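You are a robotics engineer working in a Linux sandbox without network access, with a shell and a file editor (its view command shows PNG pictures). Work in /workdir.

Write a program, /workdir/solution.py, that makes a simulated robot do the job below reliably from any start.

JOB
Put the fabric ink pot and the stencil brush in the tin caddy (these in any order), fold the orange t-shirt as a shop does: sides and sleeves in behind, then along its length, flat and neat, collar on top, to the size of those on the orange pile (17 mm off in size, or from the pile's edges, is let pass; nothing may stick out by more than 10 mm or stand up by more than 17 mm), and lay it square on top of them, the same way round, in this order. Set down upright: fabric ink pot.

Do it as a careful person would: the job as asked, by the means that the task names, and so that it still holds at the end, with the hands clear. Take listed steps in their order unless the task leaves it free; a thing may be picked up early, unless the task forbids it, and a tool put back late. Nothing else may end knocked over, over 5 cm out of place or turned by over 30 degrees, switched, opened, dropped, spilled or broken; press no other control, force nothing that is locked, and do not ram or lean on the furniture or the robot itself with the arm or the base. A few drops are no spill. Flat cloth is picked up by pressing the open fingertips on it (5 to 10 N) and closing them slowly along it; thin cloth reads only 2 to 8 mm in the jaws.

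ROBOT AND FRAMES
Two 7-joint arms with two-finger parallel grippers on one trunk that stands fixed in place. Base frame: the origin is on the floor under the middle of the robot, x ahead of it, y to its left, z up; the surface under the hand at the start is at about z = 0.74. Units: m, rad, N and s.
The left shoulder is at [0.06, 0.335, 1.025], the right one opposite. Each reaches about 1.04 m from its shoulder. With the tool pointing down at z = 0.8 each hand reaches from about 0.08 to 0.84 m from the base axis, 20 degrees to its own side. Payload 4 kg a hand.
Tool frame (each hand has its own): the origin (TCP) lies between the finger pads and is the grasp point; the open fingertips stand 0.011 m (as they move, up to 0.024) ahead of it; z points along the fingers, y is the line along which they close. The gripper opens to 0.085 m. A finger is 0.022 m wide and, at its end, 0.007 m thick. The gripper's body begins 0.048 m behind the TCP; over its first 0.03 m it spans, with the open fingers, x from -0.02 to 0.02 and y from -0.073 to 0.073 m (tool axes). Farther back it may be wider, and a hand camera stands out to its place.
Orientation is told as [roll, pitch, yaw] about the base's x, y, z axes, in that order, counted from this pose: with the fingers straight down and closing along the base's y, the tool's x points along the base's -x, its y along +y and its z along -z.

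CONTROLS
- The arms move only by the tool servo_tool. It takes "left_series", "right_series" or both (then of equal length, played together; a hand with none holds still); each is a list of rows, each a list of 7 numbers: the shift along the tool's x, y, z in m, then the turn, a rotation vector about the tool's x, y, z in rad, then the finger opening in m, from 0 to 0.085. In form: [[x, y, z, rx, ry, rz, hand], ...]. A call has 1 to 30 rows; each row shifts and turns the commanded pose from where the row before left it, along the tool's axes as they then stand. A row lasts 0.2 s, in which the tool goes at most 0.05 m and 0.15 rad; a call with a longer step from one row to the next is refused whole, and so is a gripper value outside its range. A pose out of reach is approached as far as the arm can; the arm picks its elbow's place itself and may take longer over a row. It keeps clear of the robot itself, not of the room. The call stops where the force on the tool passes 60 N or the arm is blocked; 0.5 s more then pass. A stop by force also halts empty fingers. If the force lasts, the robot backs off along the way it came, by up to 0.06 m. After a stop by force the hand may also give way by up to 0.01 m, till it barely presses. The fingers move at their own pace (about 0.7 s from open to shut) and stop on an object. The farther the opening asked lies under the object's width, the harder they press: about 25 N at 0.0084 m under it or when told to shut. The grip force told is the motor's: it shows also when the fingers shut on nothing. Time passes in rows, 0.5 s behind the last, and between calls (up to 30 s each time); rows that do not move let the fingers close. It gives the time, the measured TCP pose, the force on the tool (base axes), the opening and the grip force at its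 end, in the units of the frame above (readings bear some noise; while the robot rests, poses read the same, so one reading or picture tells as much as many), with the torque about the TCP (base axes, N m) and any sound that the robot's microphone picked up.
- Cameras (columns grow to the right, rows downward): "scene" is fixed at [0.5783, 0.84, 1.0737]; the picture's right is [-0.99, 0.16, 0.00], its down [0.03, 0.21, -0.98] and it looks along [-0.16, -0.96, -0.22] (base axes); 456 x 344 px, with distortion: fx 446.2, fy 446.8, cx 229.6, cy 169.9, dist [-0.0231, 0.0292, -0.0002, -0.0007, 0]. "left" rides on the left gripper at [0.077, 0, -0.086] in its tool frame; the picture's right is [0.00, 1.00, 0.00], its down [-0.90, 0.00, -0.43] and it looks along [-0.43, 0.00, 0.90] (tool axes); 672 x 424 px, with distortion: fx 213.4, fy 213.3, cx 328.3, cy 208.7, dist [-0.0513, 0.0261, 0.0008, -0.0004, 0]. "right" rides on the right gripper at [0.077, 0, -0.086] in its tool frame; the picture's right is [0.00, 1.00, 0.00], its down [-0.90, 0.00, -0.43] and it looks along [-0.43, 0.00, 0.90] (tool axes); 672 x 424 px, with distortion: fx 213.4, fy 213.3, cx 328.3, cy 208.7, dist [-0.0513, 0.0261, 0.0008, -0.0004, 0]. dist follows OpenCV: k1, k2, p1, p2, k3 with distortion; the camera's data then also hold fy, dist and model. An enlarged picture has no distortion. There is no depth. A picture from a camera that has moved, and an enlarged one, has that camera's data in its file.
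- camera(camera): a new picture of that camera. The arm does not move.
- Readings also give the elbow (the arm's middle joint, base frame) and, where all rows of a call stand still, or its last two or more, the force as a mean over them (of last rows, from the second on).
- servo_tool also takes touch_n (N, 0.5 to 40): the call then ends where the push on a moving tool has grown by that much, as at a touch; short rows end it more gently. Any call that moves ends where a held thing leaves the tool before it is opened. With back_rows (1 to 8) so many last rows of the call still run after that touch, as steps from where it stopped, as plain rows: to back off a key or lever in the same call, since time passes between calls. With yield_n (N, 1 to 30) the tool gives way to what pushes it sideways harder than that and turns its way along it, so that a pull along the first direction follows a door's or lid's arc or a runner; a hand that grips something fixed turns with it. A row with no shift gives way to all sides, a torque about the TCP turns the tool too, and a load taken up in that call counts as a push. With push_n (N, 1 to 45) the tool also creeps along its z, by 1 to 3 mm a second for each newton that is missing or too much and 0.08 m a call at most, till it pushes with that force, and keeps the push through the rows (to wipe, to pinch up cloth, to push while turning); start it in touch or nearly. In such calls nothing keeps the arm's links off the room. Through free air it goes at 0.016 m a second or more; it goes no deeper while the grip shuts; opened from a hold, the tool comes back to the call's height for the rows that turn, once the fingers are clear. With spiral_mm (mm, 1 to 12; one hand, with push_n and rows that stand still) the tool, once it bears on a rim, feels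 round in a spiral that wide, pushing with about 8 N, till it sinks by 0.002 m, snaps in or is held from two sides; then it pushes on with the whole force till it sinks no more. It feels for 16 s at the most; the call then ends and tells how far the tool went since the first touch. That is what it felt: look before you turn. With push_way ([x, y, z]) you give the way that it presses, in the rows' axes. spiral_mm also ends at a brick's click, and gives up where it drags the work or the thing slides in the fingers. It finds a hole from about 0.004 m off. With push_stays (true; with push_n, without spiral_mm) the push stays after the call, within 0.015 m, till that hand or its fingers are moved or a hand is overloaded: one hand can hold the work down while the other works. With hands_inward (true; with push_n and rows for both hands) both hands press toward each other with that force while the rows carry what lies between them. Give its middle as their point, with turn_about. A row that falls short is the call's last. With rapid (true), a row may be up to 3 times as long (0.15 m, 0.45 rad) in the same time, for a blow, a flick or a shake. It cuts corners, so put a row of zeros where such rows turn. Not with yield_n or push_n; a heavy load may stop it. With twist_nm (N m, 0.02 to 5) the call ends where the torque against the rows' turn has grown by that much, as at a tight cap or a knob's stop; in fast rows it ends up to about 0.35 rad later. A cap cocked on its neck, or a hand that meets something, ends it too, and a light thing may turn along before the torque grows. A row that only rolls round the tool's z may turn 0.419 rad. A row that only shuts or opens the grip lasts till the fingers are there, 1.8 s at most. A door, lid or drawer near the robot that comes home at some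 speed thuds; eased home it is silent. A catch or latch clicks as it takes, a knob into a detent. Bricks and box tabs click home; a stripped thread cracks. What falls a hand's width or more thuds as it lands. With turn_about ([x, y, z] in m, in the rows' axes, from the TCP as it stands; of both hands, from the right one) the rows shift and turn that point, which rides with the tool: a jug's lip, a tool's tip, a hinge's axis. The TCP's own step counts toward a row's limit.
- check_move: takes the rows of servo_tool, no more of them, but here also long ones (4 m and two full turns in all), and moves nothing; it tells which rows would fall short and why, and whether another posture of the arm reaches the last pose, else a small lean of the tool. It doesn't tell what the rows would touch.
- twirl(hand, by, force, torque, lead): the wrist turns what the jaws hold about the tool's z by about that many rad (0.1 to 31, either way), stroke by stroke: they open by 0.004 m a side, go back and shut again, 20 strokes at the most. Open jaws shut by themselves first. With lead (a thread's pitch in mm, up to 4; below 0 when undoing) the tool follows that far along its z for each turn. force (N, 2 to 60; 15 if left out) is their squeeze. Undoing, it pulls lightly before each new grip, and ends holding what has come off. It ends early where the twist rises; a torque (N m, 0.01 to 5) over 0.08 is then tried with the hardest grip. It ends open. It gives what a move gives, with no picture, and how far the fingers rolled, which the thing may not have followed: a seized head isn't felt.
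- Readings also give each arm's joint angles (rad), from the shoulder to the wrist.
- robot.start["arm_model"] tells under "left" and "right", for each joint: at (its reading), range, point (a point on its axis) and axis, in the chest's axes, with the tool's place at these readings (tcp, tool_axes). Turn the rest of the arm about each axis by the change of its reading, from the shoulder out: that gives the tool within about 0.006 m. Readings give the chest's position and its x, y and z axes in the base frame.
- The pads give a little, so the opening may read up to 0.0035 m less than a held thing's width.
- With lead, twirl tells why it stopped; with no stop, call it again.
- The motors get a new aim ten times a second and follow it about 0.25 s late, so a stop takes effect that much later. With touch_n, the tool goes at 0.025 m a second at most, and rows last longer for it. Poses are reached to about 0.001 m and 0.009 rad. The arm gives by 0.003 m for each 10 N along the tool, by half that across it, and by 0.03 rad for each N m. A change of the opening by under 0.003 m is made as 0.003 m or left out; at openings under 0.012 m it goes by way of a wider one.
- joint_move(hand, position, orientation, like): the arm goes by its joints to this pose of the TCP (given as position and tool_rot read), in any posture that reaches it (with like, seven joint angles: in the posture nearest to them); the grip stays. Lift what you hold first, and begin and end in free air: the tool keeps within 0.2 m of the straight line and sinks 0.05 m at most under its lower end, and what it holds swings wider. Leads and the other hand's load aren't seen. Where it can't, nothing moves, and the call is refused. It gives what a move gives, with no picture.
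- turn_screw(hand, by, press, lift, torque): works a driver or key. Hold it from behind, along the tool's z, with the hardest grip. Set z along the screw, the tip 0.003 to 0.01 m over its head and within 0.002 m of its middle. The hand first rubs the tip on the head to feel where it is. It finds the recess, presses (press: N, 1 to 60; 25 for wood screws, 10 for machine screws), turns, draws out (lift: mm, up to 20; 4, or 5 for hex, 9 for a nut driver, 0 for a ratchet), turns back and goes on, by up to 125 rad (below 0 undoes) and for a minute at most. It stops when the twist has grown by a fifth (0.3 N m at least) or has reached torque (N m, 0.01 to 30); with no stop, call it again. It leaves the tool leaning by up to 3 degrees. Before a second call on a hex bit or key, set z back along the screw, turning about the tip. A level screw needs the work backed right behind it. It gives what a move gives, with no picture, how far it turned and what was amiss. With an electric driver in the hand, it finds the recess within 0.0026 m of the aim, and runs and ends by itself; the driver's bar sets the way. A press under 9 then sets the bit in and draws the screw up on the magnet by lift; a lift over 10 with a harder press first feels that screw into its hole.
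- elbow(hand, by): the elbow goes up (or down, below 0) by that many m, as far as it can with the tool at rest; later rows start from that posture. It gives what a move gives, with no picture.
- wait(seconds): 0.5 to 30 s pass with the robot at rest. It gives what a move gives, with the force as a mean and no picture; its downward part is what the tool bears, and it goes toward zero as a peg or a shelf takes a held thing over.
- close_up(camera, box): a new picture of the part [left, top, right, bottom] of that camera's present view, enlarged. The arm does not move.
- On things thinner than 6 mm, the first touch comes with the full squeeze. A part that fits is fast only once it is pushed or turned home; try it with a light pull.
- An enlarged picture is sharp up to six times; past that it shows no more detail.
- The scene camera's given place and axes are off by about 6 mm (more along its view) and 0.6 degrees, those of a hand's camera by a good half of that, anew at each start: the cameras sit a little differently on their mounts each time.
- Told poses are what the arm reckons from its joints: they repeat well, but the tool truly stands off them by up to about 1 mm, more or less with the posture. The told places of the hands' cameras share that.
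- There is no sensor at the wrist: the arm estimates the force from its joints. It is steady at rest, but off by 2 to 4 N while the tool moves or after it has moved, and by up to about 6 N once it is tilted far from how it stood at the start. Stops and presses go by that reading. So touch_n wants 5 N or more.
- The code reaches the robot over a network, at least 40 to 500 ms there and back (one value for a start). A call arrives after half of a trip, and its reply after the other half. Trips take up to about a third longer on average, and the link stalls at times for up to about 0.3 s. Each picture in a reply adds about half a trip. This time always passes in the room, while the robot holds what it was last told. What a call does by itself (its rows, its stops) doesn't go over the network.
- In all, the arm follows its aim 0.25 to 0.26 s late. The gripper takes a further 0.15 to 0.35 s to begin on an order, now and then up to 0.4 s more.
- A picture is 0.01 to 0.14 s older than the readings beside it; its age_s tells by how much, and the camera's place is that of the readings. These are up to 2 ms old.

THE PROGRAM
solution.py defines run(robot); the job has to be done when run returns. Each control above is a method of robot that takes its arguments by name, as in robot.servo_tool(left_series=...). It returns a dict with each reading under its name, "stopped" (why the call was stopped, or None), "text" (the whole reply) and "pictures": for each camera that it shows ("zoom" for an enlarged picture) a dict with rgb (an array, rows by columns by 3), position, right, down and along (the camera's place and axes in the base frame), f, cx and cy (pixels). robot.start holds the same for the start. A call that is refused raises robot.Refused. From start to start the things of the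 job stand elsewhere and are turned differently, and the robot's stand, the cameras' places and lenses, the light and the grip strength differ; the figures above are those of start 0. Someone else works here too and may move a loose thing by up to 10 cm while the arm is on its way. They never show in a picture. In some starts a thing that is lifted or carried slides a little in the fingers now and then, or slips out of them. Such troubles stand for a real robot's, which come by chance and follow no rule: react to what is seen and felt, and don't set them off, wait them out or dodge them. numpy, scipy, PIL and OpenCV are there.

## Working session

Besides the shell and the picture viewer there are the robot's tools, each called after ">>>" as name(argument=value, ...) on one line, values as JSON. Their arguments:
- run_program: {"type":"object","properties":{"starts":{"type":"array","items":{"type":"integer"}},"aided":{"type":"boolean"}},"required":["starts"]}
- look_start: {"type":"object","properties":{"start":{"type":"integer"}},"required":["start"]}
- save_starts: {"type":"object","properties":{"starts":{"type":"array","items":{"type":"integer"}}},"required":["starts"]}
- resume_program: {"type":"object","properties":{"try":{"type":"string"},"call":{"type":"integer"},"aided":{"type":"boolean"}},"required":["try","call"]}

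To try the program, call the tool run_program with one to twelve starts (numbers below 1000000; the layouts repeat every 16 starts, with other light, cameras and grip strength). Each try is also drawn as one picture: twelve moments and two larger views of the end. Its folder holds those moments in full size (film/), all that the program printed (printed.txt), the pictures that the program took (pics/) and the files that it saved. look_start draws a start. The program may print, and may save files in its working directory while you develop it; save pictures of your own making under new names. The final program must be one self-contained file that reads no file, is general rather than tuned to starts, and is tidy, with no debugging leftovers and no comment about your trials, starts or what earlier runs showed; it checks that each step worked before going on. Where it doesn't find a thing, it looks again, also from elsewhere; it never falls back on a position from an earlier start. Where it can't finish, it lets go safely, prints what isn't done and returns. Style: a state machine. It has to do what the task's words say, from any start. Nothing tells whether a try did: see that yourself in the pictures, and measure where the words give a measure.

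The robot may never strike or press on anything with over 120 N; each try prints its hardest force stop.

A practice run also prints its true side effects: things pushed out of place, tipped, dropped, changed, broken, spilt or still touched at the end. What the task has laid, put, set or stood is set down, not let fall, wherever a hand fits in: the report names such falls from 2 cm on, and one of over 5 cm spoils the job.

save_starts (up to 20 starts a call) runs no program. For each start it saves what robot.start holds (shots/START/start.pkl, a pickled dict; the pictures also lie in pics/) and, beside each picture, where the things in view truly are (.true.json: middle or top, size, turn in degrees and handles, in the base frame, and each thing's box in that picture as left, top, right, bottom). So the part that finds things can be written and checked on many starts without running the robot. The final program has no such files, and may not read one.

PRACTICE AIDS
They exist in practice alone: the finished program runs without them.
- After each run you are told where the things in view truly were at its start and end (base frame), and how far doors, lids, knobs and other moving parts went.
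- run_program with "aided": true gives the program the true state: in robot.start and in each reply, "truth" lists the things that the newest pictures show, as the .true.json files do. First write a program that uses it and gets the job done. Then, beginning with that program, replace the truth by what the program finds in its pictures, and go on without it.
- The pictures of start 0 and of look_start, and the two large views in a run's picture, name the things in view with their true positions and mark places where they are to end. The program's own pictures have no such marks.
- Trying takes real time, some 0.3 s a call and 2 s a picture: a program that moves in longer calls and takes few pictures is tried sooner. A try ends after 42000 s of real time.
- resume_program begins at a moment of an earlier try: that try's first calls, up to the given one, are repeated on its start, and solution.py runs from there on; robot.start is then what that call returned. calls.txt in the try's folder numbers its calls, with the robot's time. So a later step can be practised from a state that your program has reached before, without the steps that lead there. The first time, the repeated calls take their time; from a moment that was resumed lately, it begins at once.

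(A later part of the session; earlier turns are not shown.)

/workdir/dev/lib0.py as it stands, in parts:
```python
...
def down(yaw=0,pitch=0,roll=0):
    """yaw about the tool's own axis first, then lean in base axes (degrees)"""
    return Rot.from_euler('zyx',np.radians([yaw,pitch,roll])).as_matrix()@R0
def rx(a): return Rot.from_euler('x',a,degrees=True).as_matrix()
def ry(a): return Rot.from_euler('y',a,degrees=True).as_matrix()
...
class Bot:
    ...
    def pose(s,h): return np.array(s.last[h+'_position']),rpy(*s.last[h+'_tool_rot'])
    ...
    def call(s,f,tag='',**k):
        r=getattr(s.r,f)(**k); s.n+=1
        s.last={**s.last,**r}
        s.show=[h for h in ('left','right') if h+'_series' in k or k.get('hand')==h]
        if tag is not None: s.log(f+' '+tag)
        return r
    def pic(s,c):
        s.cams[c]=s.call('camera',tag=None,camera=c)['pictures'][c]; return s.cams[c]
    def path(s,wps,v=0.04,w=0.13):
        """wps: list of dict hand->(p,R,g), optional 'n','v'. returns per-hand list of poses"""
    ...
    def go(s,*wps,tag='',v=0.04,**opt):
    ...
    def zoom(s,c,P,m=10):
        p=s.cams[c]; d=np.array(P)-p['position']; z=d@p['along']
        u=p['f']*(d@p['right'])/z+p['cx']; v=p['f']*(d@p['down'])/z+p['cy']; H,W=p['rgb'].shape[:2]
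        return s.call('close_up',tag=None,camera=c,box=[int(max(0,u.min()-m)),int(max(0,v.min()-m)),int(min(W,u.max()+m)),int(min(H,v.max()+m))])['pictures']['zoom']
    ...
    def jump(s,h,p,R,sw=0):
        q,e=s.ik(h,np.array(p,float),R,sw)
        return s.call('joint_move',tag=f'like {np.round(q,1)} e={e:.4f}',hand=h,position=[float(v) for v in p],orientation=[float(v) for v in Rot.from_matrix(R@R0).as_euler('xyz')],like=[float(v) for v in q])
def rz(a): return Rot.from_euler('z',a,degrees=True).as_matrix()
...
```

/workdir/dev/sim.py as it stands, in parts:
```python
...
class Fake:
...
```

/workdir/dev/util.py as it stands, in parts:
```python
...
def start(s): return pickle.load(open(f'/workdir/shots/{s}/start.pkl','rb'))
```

```bash
cd /workdir && cat dev/e11.py; cat dev/ev.py; cat dev/util.py
```

```text
def ori(turn=0,tilt=0,lean=0,yaw=180): return rz(turn)@rx(tilt)@ry(-lean)@down(yaw)
def at(p,R,g=None): return (tcp(p,R),R,g)
def sh(b): return thing(b,'orange t-shirt')[0]
def look(b,B=(0.38,0.8,-0.25,0.3,0.74,0.8),cams=('left','right')):
    for c in cams: b.pic(c)
    b.pic('scene'); b.zoom('scene',box(*B)); b.truth()
def lz(lean): return 0.011*np.sin(np.radians(abs(lean)))
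def pair(far,near,L,fl,nl,fy=180):
    def both(x,y,z,turn=0,tilt=0,g=None,fl=fl,nl=nl,L=L,**k):
        c=np.array([x,y,z]); u=rz(turn)[:,0]
        return {far:at(c+u*L+[0,0,lz(fl)],ori(turn,tilt,fl,fy),g),near:at(c-u*L+[0,0,lz(nl)],ori(turn,tilt,nl),g),**k}
    return both
def grip(g,n=1): return {'left':(None,None,g),'right':(None,None,g),'n':n}
def widths(b,tag): print(tag,b.last['left_grip_width'],b.last['right_grip_width'])

def topview(b,y,x=0.53):
    L=ori(90,0,0,0); R=ori(90,0,0)
    return {'left':(np.array([x,y+0.06,1.10])-L@[0.077,0,-0.086],L,0.085),'right':(np.array([x,y-0.06,1.10])-R@[0.077,0,-0.086],R,0.085)}
def s1(b,yc,wh,ws,op=0.04):
    yf=-0.005+(wh+ws)/2; t0=np.degrees((ws-wh)/0.38); P=pair('left','right',0.19,25,10,0)
    w=P(0.63,yf,0.85,t0,g=op)
    b.jump('left',*w['left'][:2],30); b.jump('right',*w['right'][:2],-5)
    must(b,P(0.63,yf,0.85,t0,g=op),P(0.63,yf,0.747,t0,g=op,v=0.03),tag='approach')
    pinch(b,op); widths(b,'p1')
    must(b,P(0.62,0.03,0.88,12),P(0.61,0.015,0.94,28,-6,fl=22),P(0.60,0.0,1.0,45,-12,fl=20),P(0.60,yc/4,1.05,60,-21,fl=18,nl=8),P(0.60,yc/2,1.10,75,-30,fl=15,nl=5),P(0.68,yc,1.115,90,-40,fl=10,nl=0),P(0.79,yc,1.10,90,-40,fl=10,nl=0),v=0.03,tag='lift')
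    k=dict(fl=10,nl=0); T=90+t0
    must(b,P(0.77,yc,1.085,T,-40,**k),P(0.48,yc,0.795,T,-18,**k),P(0.44,yc,0.757,T,-10,**k),v=0.028,tag='lay')
    b.go(grip(0.022),P(0.43,yc,0.81,T,-10,v=0.02,**k),P(0.53,yc,1.02,90,0,0.085,fl=0,nl=0,L=0.15),tag='release')
    look(b,(0.38,0.8,yc-0.25,yc+0.25,0.74,0.8))
def s2(b,yc,xh,xs,op=0.04):
    P=pair('left','right',0.19,0,0,0); xf=(xh+xs)/2; T=90-np.degrees((xs-xh)/0.38)
    must(b,P(xf,yc,0.83,T,g=op),P(xf,yc,0.747,T,g=op,v=0.03),tag='approach')
    pinch(b,op); widths(b,'p2')
    must(b,P(xf-0.05,yc,0.85,T),P(xf-0.13,yc,0.90,T),P(xf-0.18,yc,0.905,T),P(xf-0.165,yc,0.89,T),P(xf-0.04,yc,0.785,T,10),P(xf-0.005,yc,0.757,T,12),v=0.023,tag='lay')
    b.go(grip(0.022),P(xf+0.005,yc,0.81,T,12,v=0.02),P(0.53,yc,1.02,90,0,0.085,L=0.15),tag='release')
    look(b,(0.38,0.7,yc-0.25,yc+0.25,0.74,0.8))
PILE=(0.38,0.7,-0.5,-0.22,0.74,0.85)
def mid(b,xc,ym,d,sq,op,l0,r0,dz,f=8):
    def P(x,y,z,turn=0,tilt=0,g=None,a=0,l=l0,r=r0,**k):
        c=np.array([x,y,z]); u=rz(turn)[:,0]
        return {'right':at(c+u*(d+0.004-a*sq)+[0,0,lz(r)],ori(turn,tilt,r),g),'left':at(c-u*(d-a*sq-0.011*np.cos(np.radians(l0)))+[0,0,lz(l)+a*dz],ori(turn,tilt,l),g),**k}
    w=P(xc,ym,0.85,g=op); b.spin(left=90,right=-90)
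    b.jump('left',w['left'][0]+[0,0.14,0.03],w['left'][1],25); b.jump('right',w['right'][0]+[0,-0.14,0.03],w['right'][1],-15)
    must(b,P(xc,ym,0.85,g=op),P(xc,ym,0.751,g=op,v=0.03),tag='approach')
    pinch(b,op,f=f); widths(b,'p3')
    l1=48; r1=max(0,(d-sq-0.028)*500); H=dict(a=1,l=l1,r=r1); m=lambda a:dict(a=a,l=l0+(l1-l0)*min(1,a*1.5),r=r0+(r1-r0)*a)
    must(b,P(xc,ym,0.86,-5,**m(0.2)),P(xc,ym,0.92,-20,2,**m(0.6)),P(xc,ym-0.01,0.975,-36,5,**H),P(xc+0.012,-0.06,1.01,-55,10,**H),P(xc+0.03,-0.11,1.03,-74,15,**H),P(xc+0.08,-0.22,1.035,-90,19,**H),P(0.68,-0.357,1.03,-90,24,**H),v=0.04,tag='lift'); widths(b,'hang')
    look(b,(0.55,0.78,-0.46,-0.26,0.76,1.04))
    E=dict(l=43,r=12)
    must(b,P(0.675,-0.36,1.0,-90,24,**H),P(0.61,-0.36,0.945,-90,19,a=0.8,l=46,r=r1+2),P(0.472,-0.36,0.825,-90,17,a=0.1,**E),P(0.447,-0.36,0.802,-90,15,**E),v=0.028,tag='lay')
    b.go(grip(0.03),P(0.424,-0.36,0.855,-90,15,v=0.02,**E),tag='release')
    b.pic('scene'); t=sh(b) if 'truth' in b.last else None
    if t: print(t['corners'],t['top_z'])
    Q=lambda z:P(0.455,-0.36,z,-90,10,a=-0.012/sq,l=48,r=21,g=0.02)
    must(b,Q(0.855),{**Q(0.805),'v':0.02},tag='pat'); b.go(grip(0.02,2),push_n=10,tag='press'); b.go(Q(0.86),tag='up')
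    R=ori(-90,0,8)
    b.go({'left':at([0.5,0.12,0.95],ori(-90,0,25),0.085),'right':(np.array([0.536,-0.36,1.08])-R@[0.077,0,-0.086],R,0.085)},tag='away')
    look(b,PILE,('right',))
    if 'truth' in b.last: t=sh(b); print(t['corners'],t['top_z'])
def seq(b,var,fake=False):
    yc=-0.03; wh,ws=0.097,0.094
    s1(b,yc,wh,ws)
    if fake: xh=xs=0.525; yh=yc-0.215
    else: t=sh(b); c=np.array(t['own_corners']); xh=c[:2,0].max()-0.1665; xs=t['neck'][0]; yh=c[:2,1].mean(); print('half',round(xh,3),xs,c[:2,0].min())
    s2(b,yh+0.215,xh+wh+0.003,xs+ws+0.003); xm=xs
    if not fake: t=sh(b); c=np.array(t['own_corners']); xm=np.mean(np.array(t['corners'])[:,0]); yh=c[:2,1].mean(); print('strip',np.array(t['corners'])[:,0],c[:2,0],t['neck'][0])
    mid(b,xm,yh+0.20,*var)
ID={0:(0.4375,0.1415),1:(0.5208,0.1579),2:(0.4539,0.0742),4:(0.4544,0.0711),6:(0.5267,0.1335),11:(0.5288,0.1247),16:(0.5188,0.1611),17:(0.5328,0.1068),18:(0.4432,0.1229),20:(0.5332,0.1056),22:(0.5271,0.132),27:(0.5362,0.0885),32:(0.4515,0.0865),33:(0.5204,0.1566),34:(0.5263,0.1345),36:(0.4483,0.1043)}
def ident(robot): return min(ID,key=lambda k:np.linalg.norm(np.array(ID[k])-robot.start['left_position'][:2]))
V={0:(0.056,0.016,0.06,40,12,0),1:(0.056,0.016,0.06,40,12,0.005),2:(0.056,0.022,0.06,40,12,0),4:(0.056,0.022,0.06,40,12,0.005),
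6:(0.056,0.016,0.06,32,2,0),11:(0.056,0.022,0.06,32,2,0.005),16:(0.062,0.028,0.06,37,12,0),17:(0.062,0.028,0.06,37,12,0.005),
18:(0.056,0.022,0.052,40,12,0.003),20:(0.05,0.016,0.056,36,2,0.003)}
def run(robot):
    b=Bot(robot); s=ident(robot); print(s,V[s])
    try: clear(b); seq(b,V[s])
    except RuntimeError as e: print(e)
import sys,glob,cv2,numpy as np; sys.path.insert(0,'/workdir/dev')
from util import *
def tile(d,extra=0):
    f=sorted(glob.glob(d+'/pics/*_right.png'))[-1]; p=loadpic(f)
    im=ortho(p,0.803,0.39,0.69,-0.51,-0.21,0.001)
    im=np.ascontiguousarray(im); c=lambda x,y:(int(round((-0.21-y)*1000)),int(round((0.69-x)*1000)))
    cv2.rectangle(im,c(0.6505,-0.2655),c(0.4215,-0.4545),(0,255,0),1)
    cv2.putText(im,d.split('/')[-1],(2,12),0,0.45,(0,0,255),1); out=[im]
    for z in sorted(glob.glob(d+'/pics/*_zoom.png'))[::-1][:1+extra]:
        a=cv2.imread(z)[:,:,::-1]; k=min(360/a.shape[1],300/a.shape[0]); a=cv2.resize(a,None,fx=k,fy=k,interpolation=cv2.INTER_AREA)
        out.append(np.pad(a,((0,300-a.shape[0]),(0,360-a.shape[1]),(0,0))))
    return np.hstack(out)
if __name__=='__main__':
    ex=int(sys.argv[2]) if len(sys.argv)>2 else 0; n=3 if ex==0 else 2
    T=[tile(d,ex) for d in sorted(glob.glob(f'runs/{sys.argv[1]}_start*'),key=lambda s:int(s.split('start')[1]))]
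    T+=[np.zeros_like(T[0])]*(-len(T)%n)
    save('tmp/m.png',np.vstack([np.hstack(T[i:i+n]) for i in range(0,len(T),n)]))
import numpy as np, cv2, json, pickle
def project(pic, P):
    P=np.asarray(P,float); d=P-np.asarray(pic['position'])
    z=d@np.asarray(pic['along']); z=np.where(z>1e-3,z,np.nan)
    x=d@np.asarray(pic['right'])/z; y=d@np.asarray(pic['down'])/z
    k1,k2,p1,p2,k3=pic.get('dist',[0]*5) if pic.get('dist') is not None else [0]*5
    r2=x*x+y*y; g=1+r2*(k1+r2*(k2+r2*k3))
    xd=x*g+2*p1*x*y+p2*(r2+2*x*x); yd=y*g+p1*(r2+2*y*y)+2*p2*x*y
    return np.stack([pic['f']*xd+pic['cx'],pic.get('fy',pic['f'])*yd+pic['cy']],-1)
def ortho(pic,z,x0=0.3,x1=1.0,y0=-0.6,y1=0.5,res=0.001):
    xs=np.arange(x1,x0,-res); ys=np.arange(y1,y0,-res)
    X,Y=np.meshgrid(xs,ys,indexing='ij')
    uv=np.nan_to_num(project(pic,np.stack([X,Y,np.full_like(X,z)],-1)),nan=-10).astype(np.float32)
    return cv2.remap(pic['rgb'],uv[...,0],uv[...,1],cv2.INTER_CUBIC)
def grid(img,x1=1.0,y1=0.5,res=0.001,step=0.05):
    img=img.copy(); h,w=img.shape[:2]
    ov=img.copy()
    for x in np.arange(np.floor(x1/step)*step,x1-h*res,-step):
        r=int(round((x1-x)/res)); cv2.line(ov,(0,r),(w,r),(0,255,255),1); cv2.putText(img,f'{x:.2f}',(0,r-2),0,0.4,(0,0,255),1);cv2.putText(ov,f'{x:.2f}',(0,r-2),0,0.4,(0,0,255),1)
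    for y in np.arange(np.floor(y1/step)*step,y1-w*res,-step):
        c=int(round((y1-y)/res)); cv2.line(ov,(c,0),(c,h),(0,255,255),1); cv2.putText(img,f'{y:.2f}',(c+2,12),0,0.35,(0,0,255),1);cv2.putText(ov,f'{y:.2f}',(c+2,12),0,0.35,(0,0,255),1)
    return cv2.addWeighted(img,0.7,ov,0.3,0)
def loadpic(png):
    p=json.load(open(png[:-4]+'.json'))
    p={k:(np.array(v) if isinstance(v,list) else v) for k,v in p.items()}
    p['rgb']=cv2.imread(png)[:,:,::-1].copy(); return p
def save(name,rgb): cv2.imwrite(name,np.ascontiguousarray(rgb[:,:,::-1]))
def start(s): return pickle.load(open(f'/workdir/shots/{s}/start.pkl','rb'))
```

```bash
cd /workdir && python3 dev/ev.py 013 && for d in runs/013_start*; do echo $d; cat $d/printed.txt | head -20; done | cut -c1-220 | head -150
```

```text
Traceback (most recent call last):
  File "/workdir/dev/ev.py", line 17, in <module>
    save('tmp/m.png',np.vstack([np.hstack(T[i:i+n]) for i in range(0,len(T),n)]))
                     ~~~~~~~~~^^^^^^^^^^^^^^^^^^^^^^^^^^^^^^^^^^^^^^^^^^^^^^^^^^
ValueError: all the input array dimensions except for the concatenation axis must match exactly, but along dimension 1, the array at index 0 has size 1983 and the array at index 1 has size 1623
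```

View /workdir/tmp/m.png

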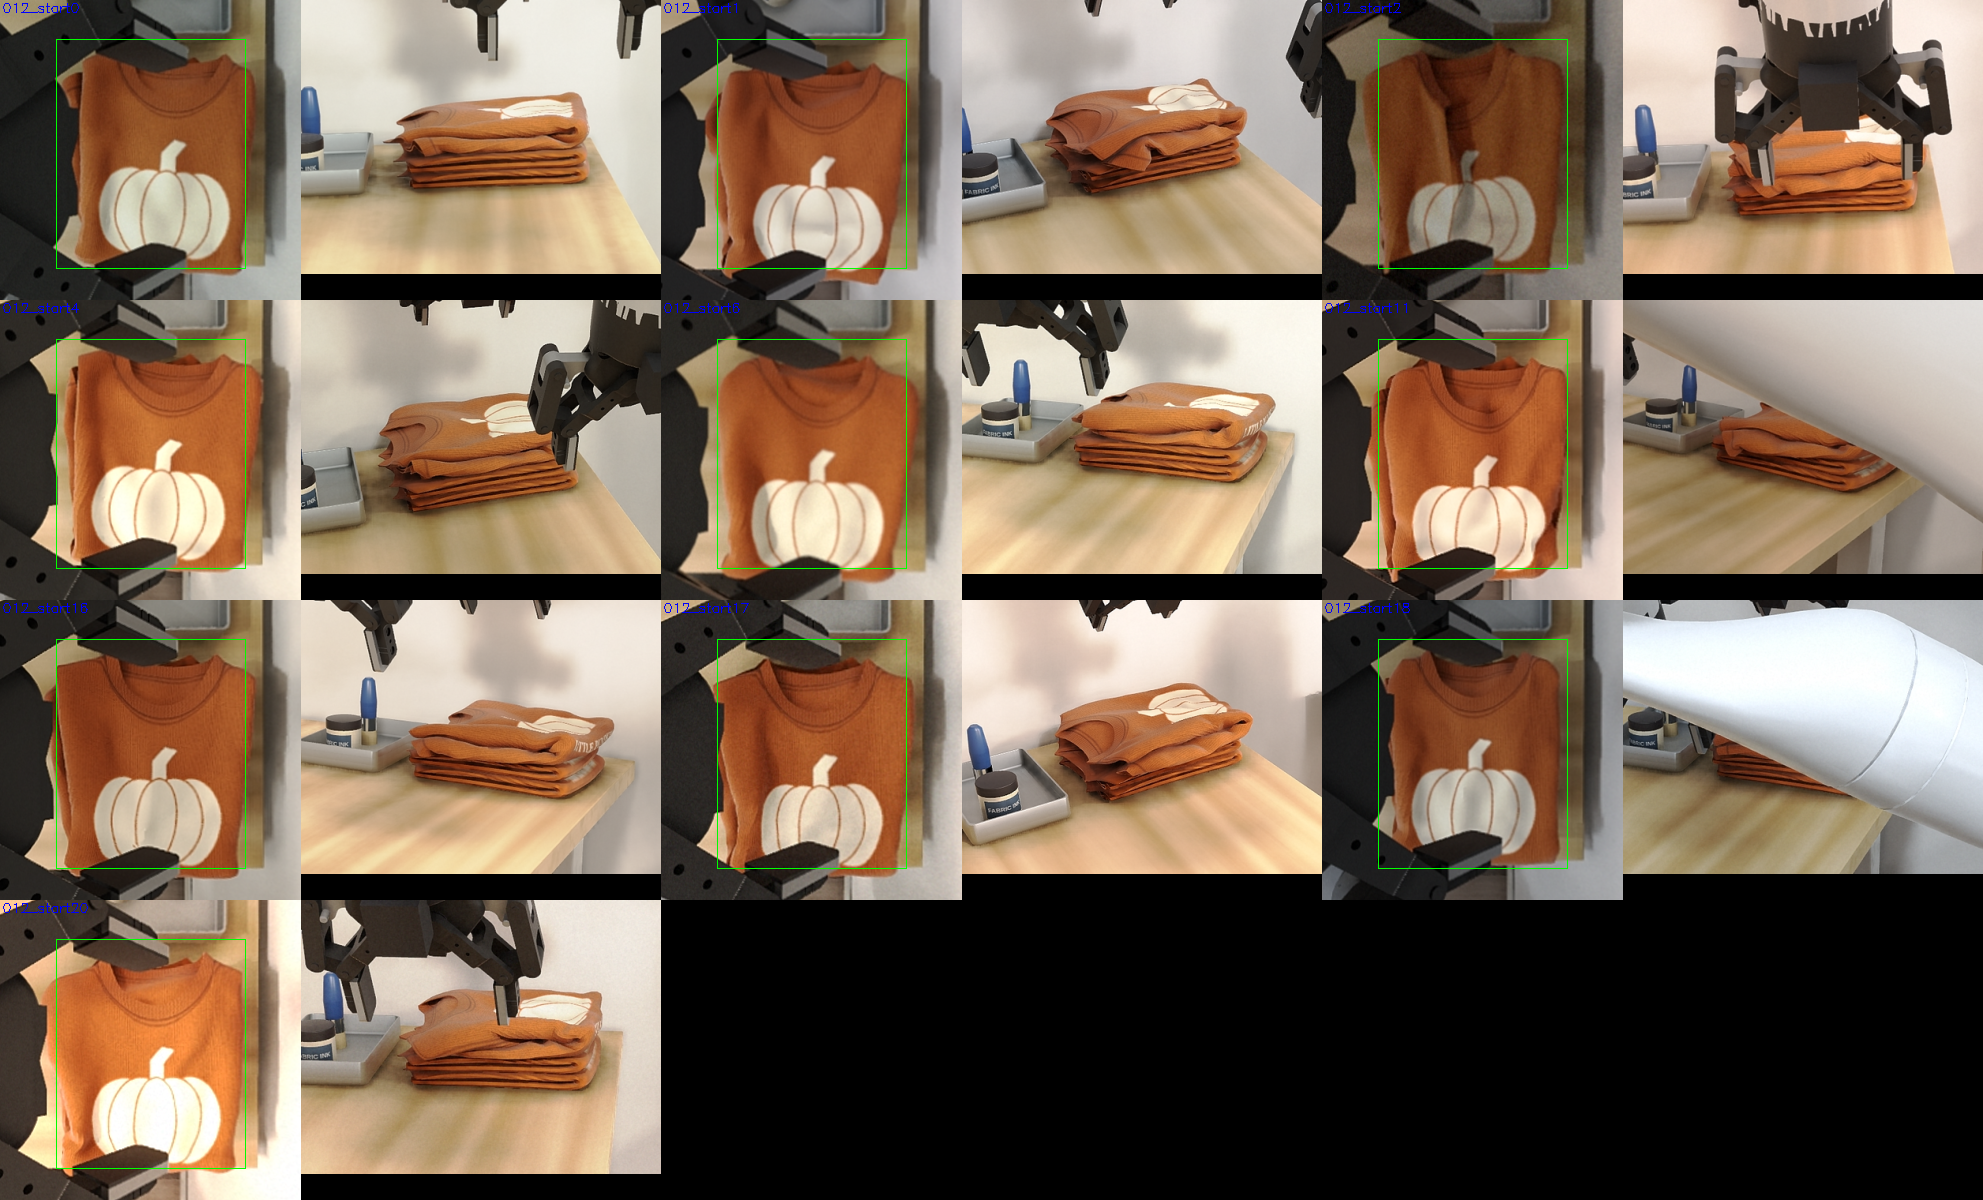

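```bash
cd /workdir && python3 - <<'E'
s=open('dev/ev.py').read()
s=s.replace("    return np.hstack(out)","    o=np.hstack(out); return np.pad(o,((0,0),(0,301+360*(1+extra)-o.shape[1]),(0,0)))")
open('dev/ev.py','w').write(s)
E
python3 dev/ev.py 013; for d in runs/013_start*; do echo $d; cat $d/printed.txt | tail -3; done | cut -c1-200
```

```text
runs/013_start0
hang 0.0047 0.0068
[[0.651, -0.276, 0.793], [0.443, -0.261, 0.8], [0.43, -0.449, 0.799], [0.636, -0.471, 0.781]] 0.817
[[0.651, -0.276, 0.793], [0.441, -0.263, 0.799], [0.426, -0.45, 0.792], [0.636, -0.471, 0.781]] 0.817
runs/013_start1
hang 0.0051 0.0068
[[0.635, -0.464, 0.787], [0.632, -0.257, 0.785], [0.432, -0.271, 0.806], [0.435, -0.45, 0.806]] 0.825
[[0.635, -0.464, 0.787], [0.632, -0.257, 0.785], [0.429, -0.271, 0.798], [0.421, -0.444, 0.798]] 0.82
runs/013_start11
hang 0.0048 0.0068
[[0.652, -0.287, 0.797], [0.442, -0.269, 0.804], [0.427, -0.453, 0.809], [0.63, -0.479, 0.778]] 0.823
[[0.652, -0.287, 0.796], [0.44, -0.271, 0.802], [0.426, -0.455, 0.803], [0.63, -0.479, 0.778]] 0.823
runs/013_start16
hang 0.0048 0.0064
[[0.64, -0.462, 0.79], [0.64, -0.26, 0.787], [0.436, -0.27, 0.799], [0.424, -0.456, 0.804]] 0.819
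[[0.64, -0.462, 0.79], [0.64, -0.26, 0.787], [0.436, -0.27, 0.798], [0.422, -0.457, 0.8]] 0.819
runs/013_start17
hang 0.006 0.0068
[[0.642, -0.455, 0.789], [0.633, -0.251, 0.786], [0.438, -0.263, 0.808], [0.429, -0.447, 0.804]] 0.816
[[0.642, -0.455, 0.789], [0.633, -0.251, 0.786], [0.429, -0.27, 0.796], [0.431, -0.453, 0.795]] 0.815
runs/013_start18
hang 0.0053 0.0065
[[0.654, -0.281, 0.79], [0.441, -0.267, 0.798], [0.429, -0.451, 0.802], [0.635, -0.472, 0.783]] 0.82
[[0.654, -0.281, 0.79], [0.44, -0.267, 0.794], [0.427, -0.451, 0.797], [0.636, -0.472, 0.782]] 0.82
runs/013_start2
hang 0.0065 0.0071
[[0.641, -0.275, 0.792], [0.429, -0.266, 0.804], [0.426, -0.447, 0.798], [0.637, -0.458, 0.788]] 0.816
[[0.641, -0.275, 0.792], [0.428, -0.268, 0.803], [0.423, -0.448, 0.791], [0.637, -0.458, 0.787]] 0.815
runs/013_start20
hang 0.005 0.0053
[[0.643, -0.467, 0.785], [0.646, -0.275, 0.792], [0.437, -0.278, 0.801], [0.441, -0.449, 0.798]] 0.82
[[0.643, -0.467, 0.785], [0.646, -0.275, 0.792], [0.433, -0.276, 0.792], [0.439, -0.45, 0.794]] 0.818
runs/013_start4
4 (0.056, 0.022, 0.06, 40, 12, 0.005)
fell short right [ 0.715 -0.325  0.912]
runs/013_start6
hang 0.0044 0.0064
[[0.643, -0.282, 0.793], [0.438, -0.271, 0.799], [0.423, -0.452, 0.798], [0.636, -0.47, 0.785]] 0.82
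[[0.643, -0.281, 0.793], [0.436, -0.273, 0.797], [0.422, -0.452, 0.792], [0.636, -0.47, 0.784]] 0.82
```

View /workdir/tmp/m.png

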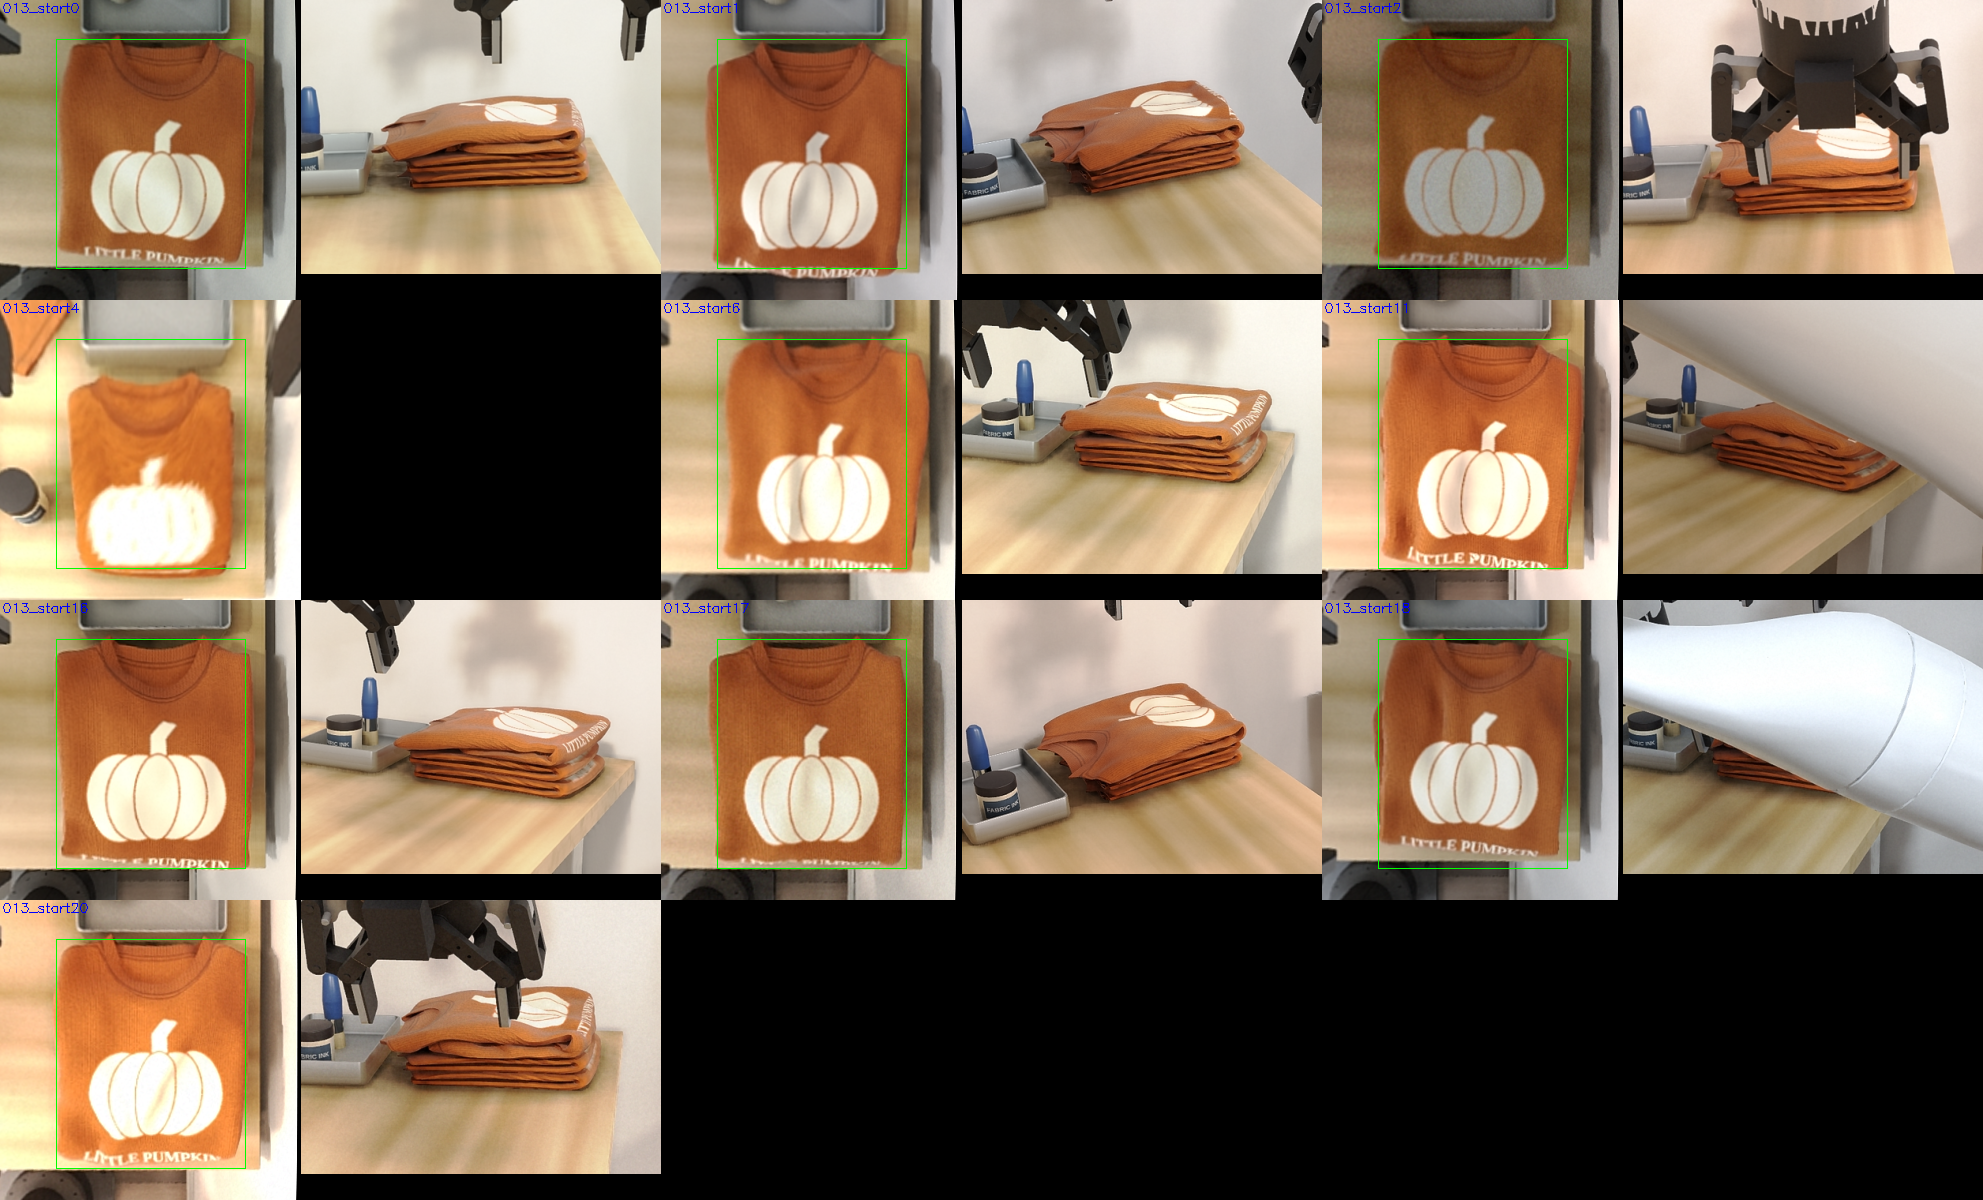

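```bash
cd /workdir && ls runs/013_start2/pics | head -40 | tr '\n' ' '; python3 - <<'E'
import glob,cv2,json
for f in sorted(glob.glob('runs/013_start2/pics/*zoom.png')): print(f,cv2.imread(f).shape, {k:v for k,v in json.load(open(f[:-4]+'.json')).items() if k not in('position','right','down','along')})
print(cv2.__version__)
print(json.load(open('shots/3/pics/000_left.true.json')) if glob.glob('shots/3/pics/000_left.true.json') else glob.glob('shots/3/**',recursive=True))
E
cat dev/sim.py dev/mont.py; cat tmp/t11.py
```

```text
000_left.json 000_left.png 000_right.json 000_right.png 000_scene.json 000_scene.png 026_left.json 026_left.png 027_right.json 027_right.png 028_scene.json 028_scene.png 029_zoom.json 029_zoom.png 036_left.json 036_left.png 037_right.json 037_right.png 038_scene.json 038_scene.png 039_zoom.json 039_zoom.png 049_left.json 049_left.png 050_right.json 050_right.png 051_scene.json 051_scene.png 052_zoom.json 052_zoom.png 055_scene.json 055_scene.png 061_right.json 061_right.png 062_scene.json 062_scene.png 063_zoom.json 063_zoom.png runs/013_start2/pics/029_zoom.png (347, 456, 3) {'f': 726.7, 'cx': 375.1, 'cy': 61.1, 'age_s': 0.037}
runs/013_start2/pics/039_zoom.png (347, 456, 3) {'f': 821.1, 'cx': 363.8, 'cy': 25.4, 'age_s': 0.033}
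runs/013_start2/pics/052_zoom.png (347, 456, 3) {'f': 1022.9, 'cx': 493.5, 'cy': 279.9, 'age_s': 0.03}
runs/013_start2/pics/063_zoom.png (347, 456, 3) {'f': 1262.3, 'cx': 398.3, 'cy': 194.2, 'age_s': 0.04}
4.12.0
{'time_s': 0.0, 'things': [{'name': 'fabric ink pot', 'centre': [0.559, -0.208, 0.766], 'size': [0.048, 0.048, 0.052], 'yaw': -77.0, 'tilt': 0, 'foot_top_z': [0.74, 0.792], 'box': [80, 170, 134, 203]}, {'name': 'tin caddy', 'top': [0.735, -0.365, 0.743], 'size': [0.156, 0.106], 'yaw': -90.0}, {'name': 'stencil brush', 'centre': [0.562, 0.296, 0.752], 'size': [0.024, 0.024, 0.094], 'yaw': 133.0, 'tilt': 90, 'foot_top_z': [0.74, 0.764], 'box': [352, 165, 397, 205]}, {'name': 'orange t-shirt', 'centre': [0.646, -0.005, 0.742], 'corners': [[0.761, -0.257, 0.743], [0.761, 0.247, 0.743], [0.415, 0.162, 0.742], [0.415, -0.171, 0.742]], 'top_z': 0.748, 'own_corners': [[0.415, 0.162, 0.742], [0.415, -0.171, 0.742], [0.761, -0.257, 0.743], [0.761, 0.247, 0.743]], 'lies_open': 1.0, 'neck': [0.849, -0.005, 0.742], 'box': [104, 98, 349, 295]}, {'name': 'folded orange t-shirt', 'centre': [0.536, -0.36, 0.771], 'size': [0.189, 0.229, 0.021], 'yaw': -89.0, 'tilt': 0, 'foot_top_z': [0.761, 0.782], 'box': [-178, 80, 91, 230]}, {'name': 'folded orange t-shirt', 'centre': [0.535, -0.368, 0.75], 'size': [0.189, 0.229, 0.021], 'yaw': -91.0, 'tilt': 0, 'foot_top_z': [0.738, 0.762], 'box': [-138, 80, 96, 214]}, {'name': 'tin caddy', 'centre': [0.735, -0.365, 0.755], 'size': [0.17, 0.12, 0.03], 'yaw': -90.0, 'tilt': 0, 'foot_top_z': [0.74, 0.77], 'box': [6, 231, 131, 284]}, {'name': 'checked napkin', 'centre': [0.607, 0.469, 0.76], 'corners': [[0.7, 0.426, 0.743], [0.706, 0.527, 0.741], [0.493, 0.545, 0.741], [0.492, 0.408, 0.745]], 'top_z': 0.815, 'own_corners': [[0.706, 0.527, 0.741],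 [0.652, 0.406, 0.741], [0.652, 0.416, 0.756], [0.493, 0.545, 0.741]], 'lies_open': 0.28, 'box': [411, 126, 510, 253]}]}
# offline servo model: run a program against a fake robot (kinematics only) and report clearances
import numpy as np, cv2, pickle, sys
from scipy.spatial.transform import Rotation as Rot
R0=np.diag([-1.0,1.0,-1.0])
class Fake:
    class Refused(Exception): pass
    def __init__(s,n=1,verbose=True):
        s.start=pickle.load(open(f'/workdir/shots/{n}/start.pkl','rb')); s.M=s.start['arm_model']; s.C=np.array(s.start['chest position'])
        s.q={h:np.array(s.M[h]['at'],float) for h in s.M}; s.g={h:0.085 for h in s.M}; s.t=0; s.verbose=verbose; s.tag=''
    def fk(s,h,q):
        m=s.M[h]; R=np.eye(3); t=np.zeros(3); pts=[]; ax=[]
        for i in range(7):
            p=np.array(m['point'][i]); pts.append(R@p+t+s.C); ax.append(R@np.array(m['axis'][i]))
            Q=cv2.Rodrigues(np.array(m['axis'][i])*(q[i]-m['at'][i]))[0]
            t=R@(p-Q@p)+t; R=R@Q
        return R@np.array(m['tcp'])+t+s.C, R@np.array(m['tool_axes']).T, np.array(pts), np.array(ax)
    def track(s,h,p,R):
        q=s.q[h].copy(); lo,hi=np.array(s.M[h]['range']).T
        for _ in range(40):
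            a,B,P,A=s.fk(h,q); e=np.r_[p-a,0.3*cv2.Rodrigues(R@B.T)[0].ravel()]
            if np.linalg.norm(e)<1e-4: break
            J=np.vstack([np.cross(A,a-P).T,0.3*A.T])
            q=np.clip(q+J.T@np.linalg.solve(J@J.T+1e-4*np.eye(6),e),lo,hi)
        d=np.abs(q-s.q[h]).max(); s.q[h]=q; return np.linalg.norm(e),d
    def body(s,h):
        a,R,P,_=s.fk(h,s.q[h]); L=np.linspace(0,1,12)[:,None]
        arm=np.vstack([P[1]+L*(P[3]-P[1]),P[3]+L*(P[5]-P[3]),P[5]+L*(a-0.19*R[:,2]-P[5])])
        w=0.04+0.033*s.g[h]/0.085
        B=[(-.055,.04,-.02,.02,-.125,-.083),(0,.095,-.03,.03,-.115,-.083),(0,.085,-.045,.045,-.16,-.145),(-.02,.02,-w,w,-.08,-.02),(-.011,.011,-s.g[h]/2-.007,s.g[h]/2+.007,-.02,.0225),(-.04,.04,-.04,.04,-.19,-.06)]
        G=np.array([[x,y,z] for b in B for x in np.linspace(b[0],b[1],4) for y in np.linspace(b[2],b[3],3) for z in np.linspace(b[4],b[5],3)])
        return arm,G@R.T+a,P
    def stats(s,st):
        from scipy.spatial.distance import cdist
        (a,g,P),(b,k,Q)=s.body('left'),s.body('right')
        v={'arm':cdist(a,b).min(),'armgrip':min(cdist(a,k).min(),cdist(b,g).min()),'grip':cdist(g,k).min(),'wall':min(b[:,1].min()-0.055,k[:,1].min()),
           'column':min(np.linalg.norm(x[6:,:2],axis=1).min() for x in(a,b))}
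        for h in s.q:
            lo,hi=np.array(s.M[h]['range']).T; m=np.minimum(s.q[h]-lo,hi-s.q[h]); v[h[0]+'lim']=m.min(); v[h[0]+'q6']=abs(s.q[h][5])
        for n,x in v.items(): st[n]=min(st.get(n,9),x)
    def reply(s,st=None):
        d={'stopped':None,'text':'','clock':s.t,'pictures':{}}
        for h in s.q:
            a,R,P,_=s.fk(h,s.q[h])
            d.update({h+'_position':a.tolist(),h+'_tool_rot':Rot.from_matrix(R@R0).as_euler('xyz').tolist(),h+'_wrist_force':[0,0,0],h+'_grip_width':max(s.g[h],0.004),h+'_grasp_force':20,h+'_elbow':P[3].tolist(),h+'_joint angles':s.q[h].tolist()})
        if st and s.verbose:
            bad={'arm':0.16,'armgrip':0.085,'grip':0.02,'wall':-0.495,'column':0.15,'llim':0.15,'rlim':0.15,'lq6':0.15,'rq6':0.15}
            w=[f'{k}={v:.3f}' for k,v in st.items() if (v<bad[k] if k in bad else v>{'err':0.001,'step':0.3}[k])]
            if w or s.verbose==2: print(f'  {s.tag[:14]:14s} t={s.t:.0f}',' '.join(w),'| l',np.round(s.q['left'],1),'r',np.round(s.q['right'],1))
        return d
    def servo_tool(s,left_series=None,right_series=None,**k):
        S={h:r for h,r in (('left',left_series),('right',right_series)) if r}; cur={h:s.fk(h,s.q[h])[:2] for h in S}; st={}; err=step=0
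        for i in range(len(next(iter(S.values())))):
            for h in S:
                r=S[h][i]; p,R=cur[h]; assert np.linalg.norm(r[:3])<=0.0501*(3 if k.get('rapid') else 1)
                cur[h]=(p+R@r[:3],R@Rot.from_rotvec(r[3:6]).as_matrix()); s.g[h]=r[6]
                e,d=s.track(h,*cur[h]); err=max(err,e); step=max(step,d)
            s.stats(st); s.t+=0.2
        s.t+=0.7; st['err']=err; st['step']=step
        return s.reply(st)
    def joint_move(s,hand,position,orientation,like):
        q0=s.q[hand].copy(); s.q[hand]=np.array(like); e,_=s.track(hand,np.array(position),Rot.from_euler('xyz',orientation).as_matrix()@R0); q1=s.q[hand].copy(); st={}
        for a in np.linspace(0,1,12): s.q[hand]=q0+a*(q1-q0); s.stats(st)
        s.t+=1+np.abs(q1-q0).max()/0.33; st['err']=e
        return s.reply(st)
    def camera(s,camera): return {**s.reply(),'pictures':{camera:s.start['pictures'][camera]}}
    def close_up(s,camera,box): return {**s.reply(),'pictures':{'zoom':s.start['pictures'][camera]}}
    def wait(s,seconds): s.t+=seconds; return s.reply()
def fakebot(G,n=1):
    f=Fake(n)
    class B(G['Bot']):
        def log(s,tag=''): pass
        def truth(s,*a): pass
        def call(s,fn,tag='',**k): f.tag=tag or ''; return super().call(fn,tag,**k)
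    return B(f)
import sys,cv2,numpy as np
def mont(files,out,cols=3,w=660):
    ims=[]
    for f in files:
        a=cv2.imread(f); a=cv2.resize(a,(w,int(a.shape[0]*w/a.shape[1])),interpolation=cv2.INTER_CUBIC if w>a.shape[1] else cv2.INTER_AREA)
        cv2.putText(a,f.split('/')[-1],(4,14),0,0.5,(255,0,0),1); ims.append(a)
    rows=[]
    for i in range(0,len(ims),cols):
        r=ims[i:i+cols]; h=max(a.shape[0] for a in r)
        r=[np.pad(a,((0,h-a.shape[0]),(0,0),(0,0))) for a in r]+[np.zeros((h,w,3),np.uint8)]*(cols-len(r))
        rows.append(np.hstack(r))
    cv2.imwrite(out,np.vstack(rows))
if __name__=='__main__': mont(sys.argv[3:],'/workdir/tmp/m.png',int(sys.argv[1]),int(sys.argv[2]))
import sys; sys.path.insert(0,'/workdir/dev')
from sim import *
G={}; exec(open('/workdir/dev/lib0.py').read()+open('/workdir/dev/e11.py').read(),G)
G['must']=lambda b,*w,**k: b.go(*w,**k); G['look']=lambda *a:None; G['widths']=lambda *a:None
for s in (0,4,6,17,20):
    b=fakebot(G); b.r.verbose=False; b.last.pop('truth',None)
    b.jump('right',[0.5,-0.2,0.98],G['down'](180),5); b.jump('left',[0.42,0.42,1.0],G['down'](180),0); b.r.verbose=True
    print(s); G['seq'](b,G['V'][s],True)
```

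```bash
cd /workdir && python3 - <<'E'
import json,glob
for s in range(16):
    T={}
    for c in ('scene','left','right'):
        for t in json.load(open(f'shots/{s}/pics/000_{c}.true.json'))['things']:
            if 'centre' in t: T[(t['name'],tuple(t['centre']))]=t
    o=[]
    for (n,c),t in sorted(T.items()):
        if n in('checked napkin',): continue
        o.append(f"{n.split()[-1][:5] if 'fold' not in n else 'pile'}{c[0]:.3f},{c[1]:.3f}" + (f"/{t['yaw']:.0f}" if 'yaw' in t and ('pot' not in n) else '')+('L' if t.get('tilt',0)>45 else ''))
    print(s,' '.join(o))
E
```

```text
0 pot0.510,-0.214 pile0.535,-0.368/-91 pile0.536,-0.360/-89 t-shi0.646,-0.005 brush0.545,0.254/-113 caddy0.735,-0.365/-90
1 pot0.573,-0.209 pile0.535,-0.368/-91 pile0.536,-0.360/-89 t-shi0.646,-0.005 brush0.595,0.273/-57 caddy0.735,-0.365/-90
2 pot0.564,-0.206 pile0.535,-0.368/-91 pile0.536,-0.360/-89 t-shi0.646,-0.005 brush0.500,0.181/-96 caddy0.735,-0.365/-90
3 pot0.559,-0.208 pile0.535,-0.368/-91 pile0.536,-0.360/-89 t-shi0.646,-0.005 brush0.562,0.296/133L caddy0.735,-0.365/-90
4 pot0.505,-0.214 pile0.535,-0.368/-91 pile0.536,-0.360/-89 t-shi0.646,-0.005 brush0.465,0.197/-119 caddy0.735,-0.365/-90
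5 pot0.499,-0.257 pile0.535,-0.418/-91 pile0.536,-0.410/-89 t-shi0.646,-0.055 brush0.542,0.180/-120 caddy0.735,-0.415/-90
6 pot0.480,-0.205 pile0.535,-0.368/-91 pile0.536,-0.360/-89 t-shi0.646,-0.005 brush0.587,0.258/-116 caddy0.735,-0.365/-90
7 pot0.479,-0.207 pile0.535,-0.368/-91 pile0.536,-0.360/-89 t-shi0.646,-0.005 brush0.573,0.186/-126 caddy0.735,-0.365/-90
8 pot0.526,-0.217 pile0.528,-0.368/-93 pile0.530,-0.359/-90 t-shi0.646,-0.005 brush0.608,0.306/137L caddy0.735,-0.365/-90
9 pot0.559,-0.206 pile0.535,-0.368/-91 pile0.536,-0.360/-89 t-shi0.646,-0.005 brush0.610,0.287/-83L
10 pot0.493,-0.269 pile0.535,-0.418/-91 pile0.536,-0.410/-89 t-shi0.646,-0.055 brush0.478,0.168/-58 caddy0.735,-0.415/-90
11 pot0.540,-0.206 pile0.535,-0.368/-91 pile0.536,-0.360/-89 t-shi0.646,-0.005 brush0.565,0.238/-105 caddy0.735,-0.365/-90
12 pot0.560,-0.204 pile0.535,-0.368/-91 pile0.536,-0.360/-89 t-shi0.646,-0.005 brush0.536,0.324/-72L caddy0.735,-0.365/-90
13 pot0.578,-0.208 pile0.585,-0.368/-91 pile0.586,-0.360/-89 t-shi0.696,-0.005 brush0.535,0.266/-17L
14 pot0.481,-0.212 pile0.535,-0.368/-91 pile0.536,-0.360/-89 t-shi0.646,-0.005 brush0.523,0.214/153L caddy0.735,-0.365/-90
15 pot0.513,-0.206 pile0.535,-0.368/-91 pile0.536,-0.360/-89 t-shi0.646,-0.005 brush0.615,0.241/-26L caddy0.735,-0.365/-90
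```

```bash
cd /workdir
cat > dev/e12.py <<'E'
def ori(turn=0,tilt=0,lean=0,yaw=180): return rz(turn)@rx(tilt)@ry(-lean)@down(yaw)
CAM=np.array([0.077,0,-0.086])
def cam(p,turn=0,g=0.085):
    R=rz(turn)@ori(0,0,8); return (np.array(p)-R@CAM,R,g)
def run(robot):
    b=Bot(robot); D={}; T={}
    def shot(k,c,box=None):
        D[k]=b.pic(c); D[k]['tool']=b.pose(c)
        for t in b.last.get('truth',[]):
            if 'centre' in t: T[t['name']+('' if 'fold' not in t['name'] else str(t['centre'][2]>0.76))]=t
        if box: D[k+'z']=b.call('close_up',tag=None,camera=c,box=box)['pictures']['zoom']; D[k+'z']['tool']=b.pose(c)
    l=cam([0.63,0.2,1.22]); r=cam([0.63,-0.17,1.22])
    b.jump('right',*r[:2],-5); b.jump('left',*l[:2],10)
    shot('L1','left'); shot('R1','right',[150,0,520,260])
    br=T['stencil brush']; pot=np.array(T['fabric ink pot']['centre']); p=np.array(br['centre'])
    A=down(180)
    b.go({'left':(p+[0,0,0.1],A,0.06)}); shot('L2','left')
    b.go({'left':([0.42,0.42,1.05],A,0.085),'right':cam([0.53,-0.05,1.08],-90)}); shot('R2','right')
    b.go({'right':cam([0.56,0.0,1.08],0)}); shot('R3','right')
    b.go({'right':cam([0.56,0.0,1.08],90)}); shot('R4','right')
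    b.go({'right':cam([0.58,-0.2,1.1],0)},{'right':cam([0.6,-0.36,1.1],-90)}); shot('R5','right')
    b.go({'right':cam([0.55,-0.34,1.08],0)}); shot('R6','right')
    b.go({'right':cam([0.73,-0.34,1.08],0)}); shot('R7','right')
    b.go({'right':(pot+[0,0,0.1],ori(90),0.075)}); shot('R8','right')
    if br['tilt']<45:
        A=rz(50)@ry(-30)@down(180)
        b.go({'right':([0.52,-0.1,0.95],A,0.06)},{'right':(p+[0,0,0.025]-A[:,2]*0.085,A,0.06)}); shot('R9','right')
    pickle.dump((D,T),open('survey.pkl','wb'))
E
cat dev/lib0.py dev/e12.py > solution.py
cat > tmp/t12.py <<'E'
import sys; sys.path.insert(0,'/workdir/dev')
from sim import *
import os,json; os.chdir('/workdir/tmp')
G={}; exec(open('/workdir/solution.py').read(),G)
for s in (0,2,5,13,8):
    f=Fake(s); T=[t for c in('scene','left','right') for t in json.load(open(f'/workdir/shots/{s}/pics/000_{c}.true.json'))['things']]
    f.start['truth']=T; print(s); G['run'](f)
E
python3 tmp/t12.py
```

```text
0
2
5
13
8
                 t=10 wall=-0.504 | l [ 0.2  0.3 -0.4  1.4  0.1  1.5  2.5] r [ 0.3  0.4 -0.1  1.1  0.1  1.5 -0.4]
```

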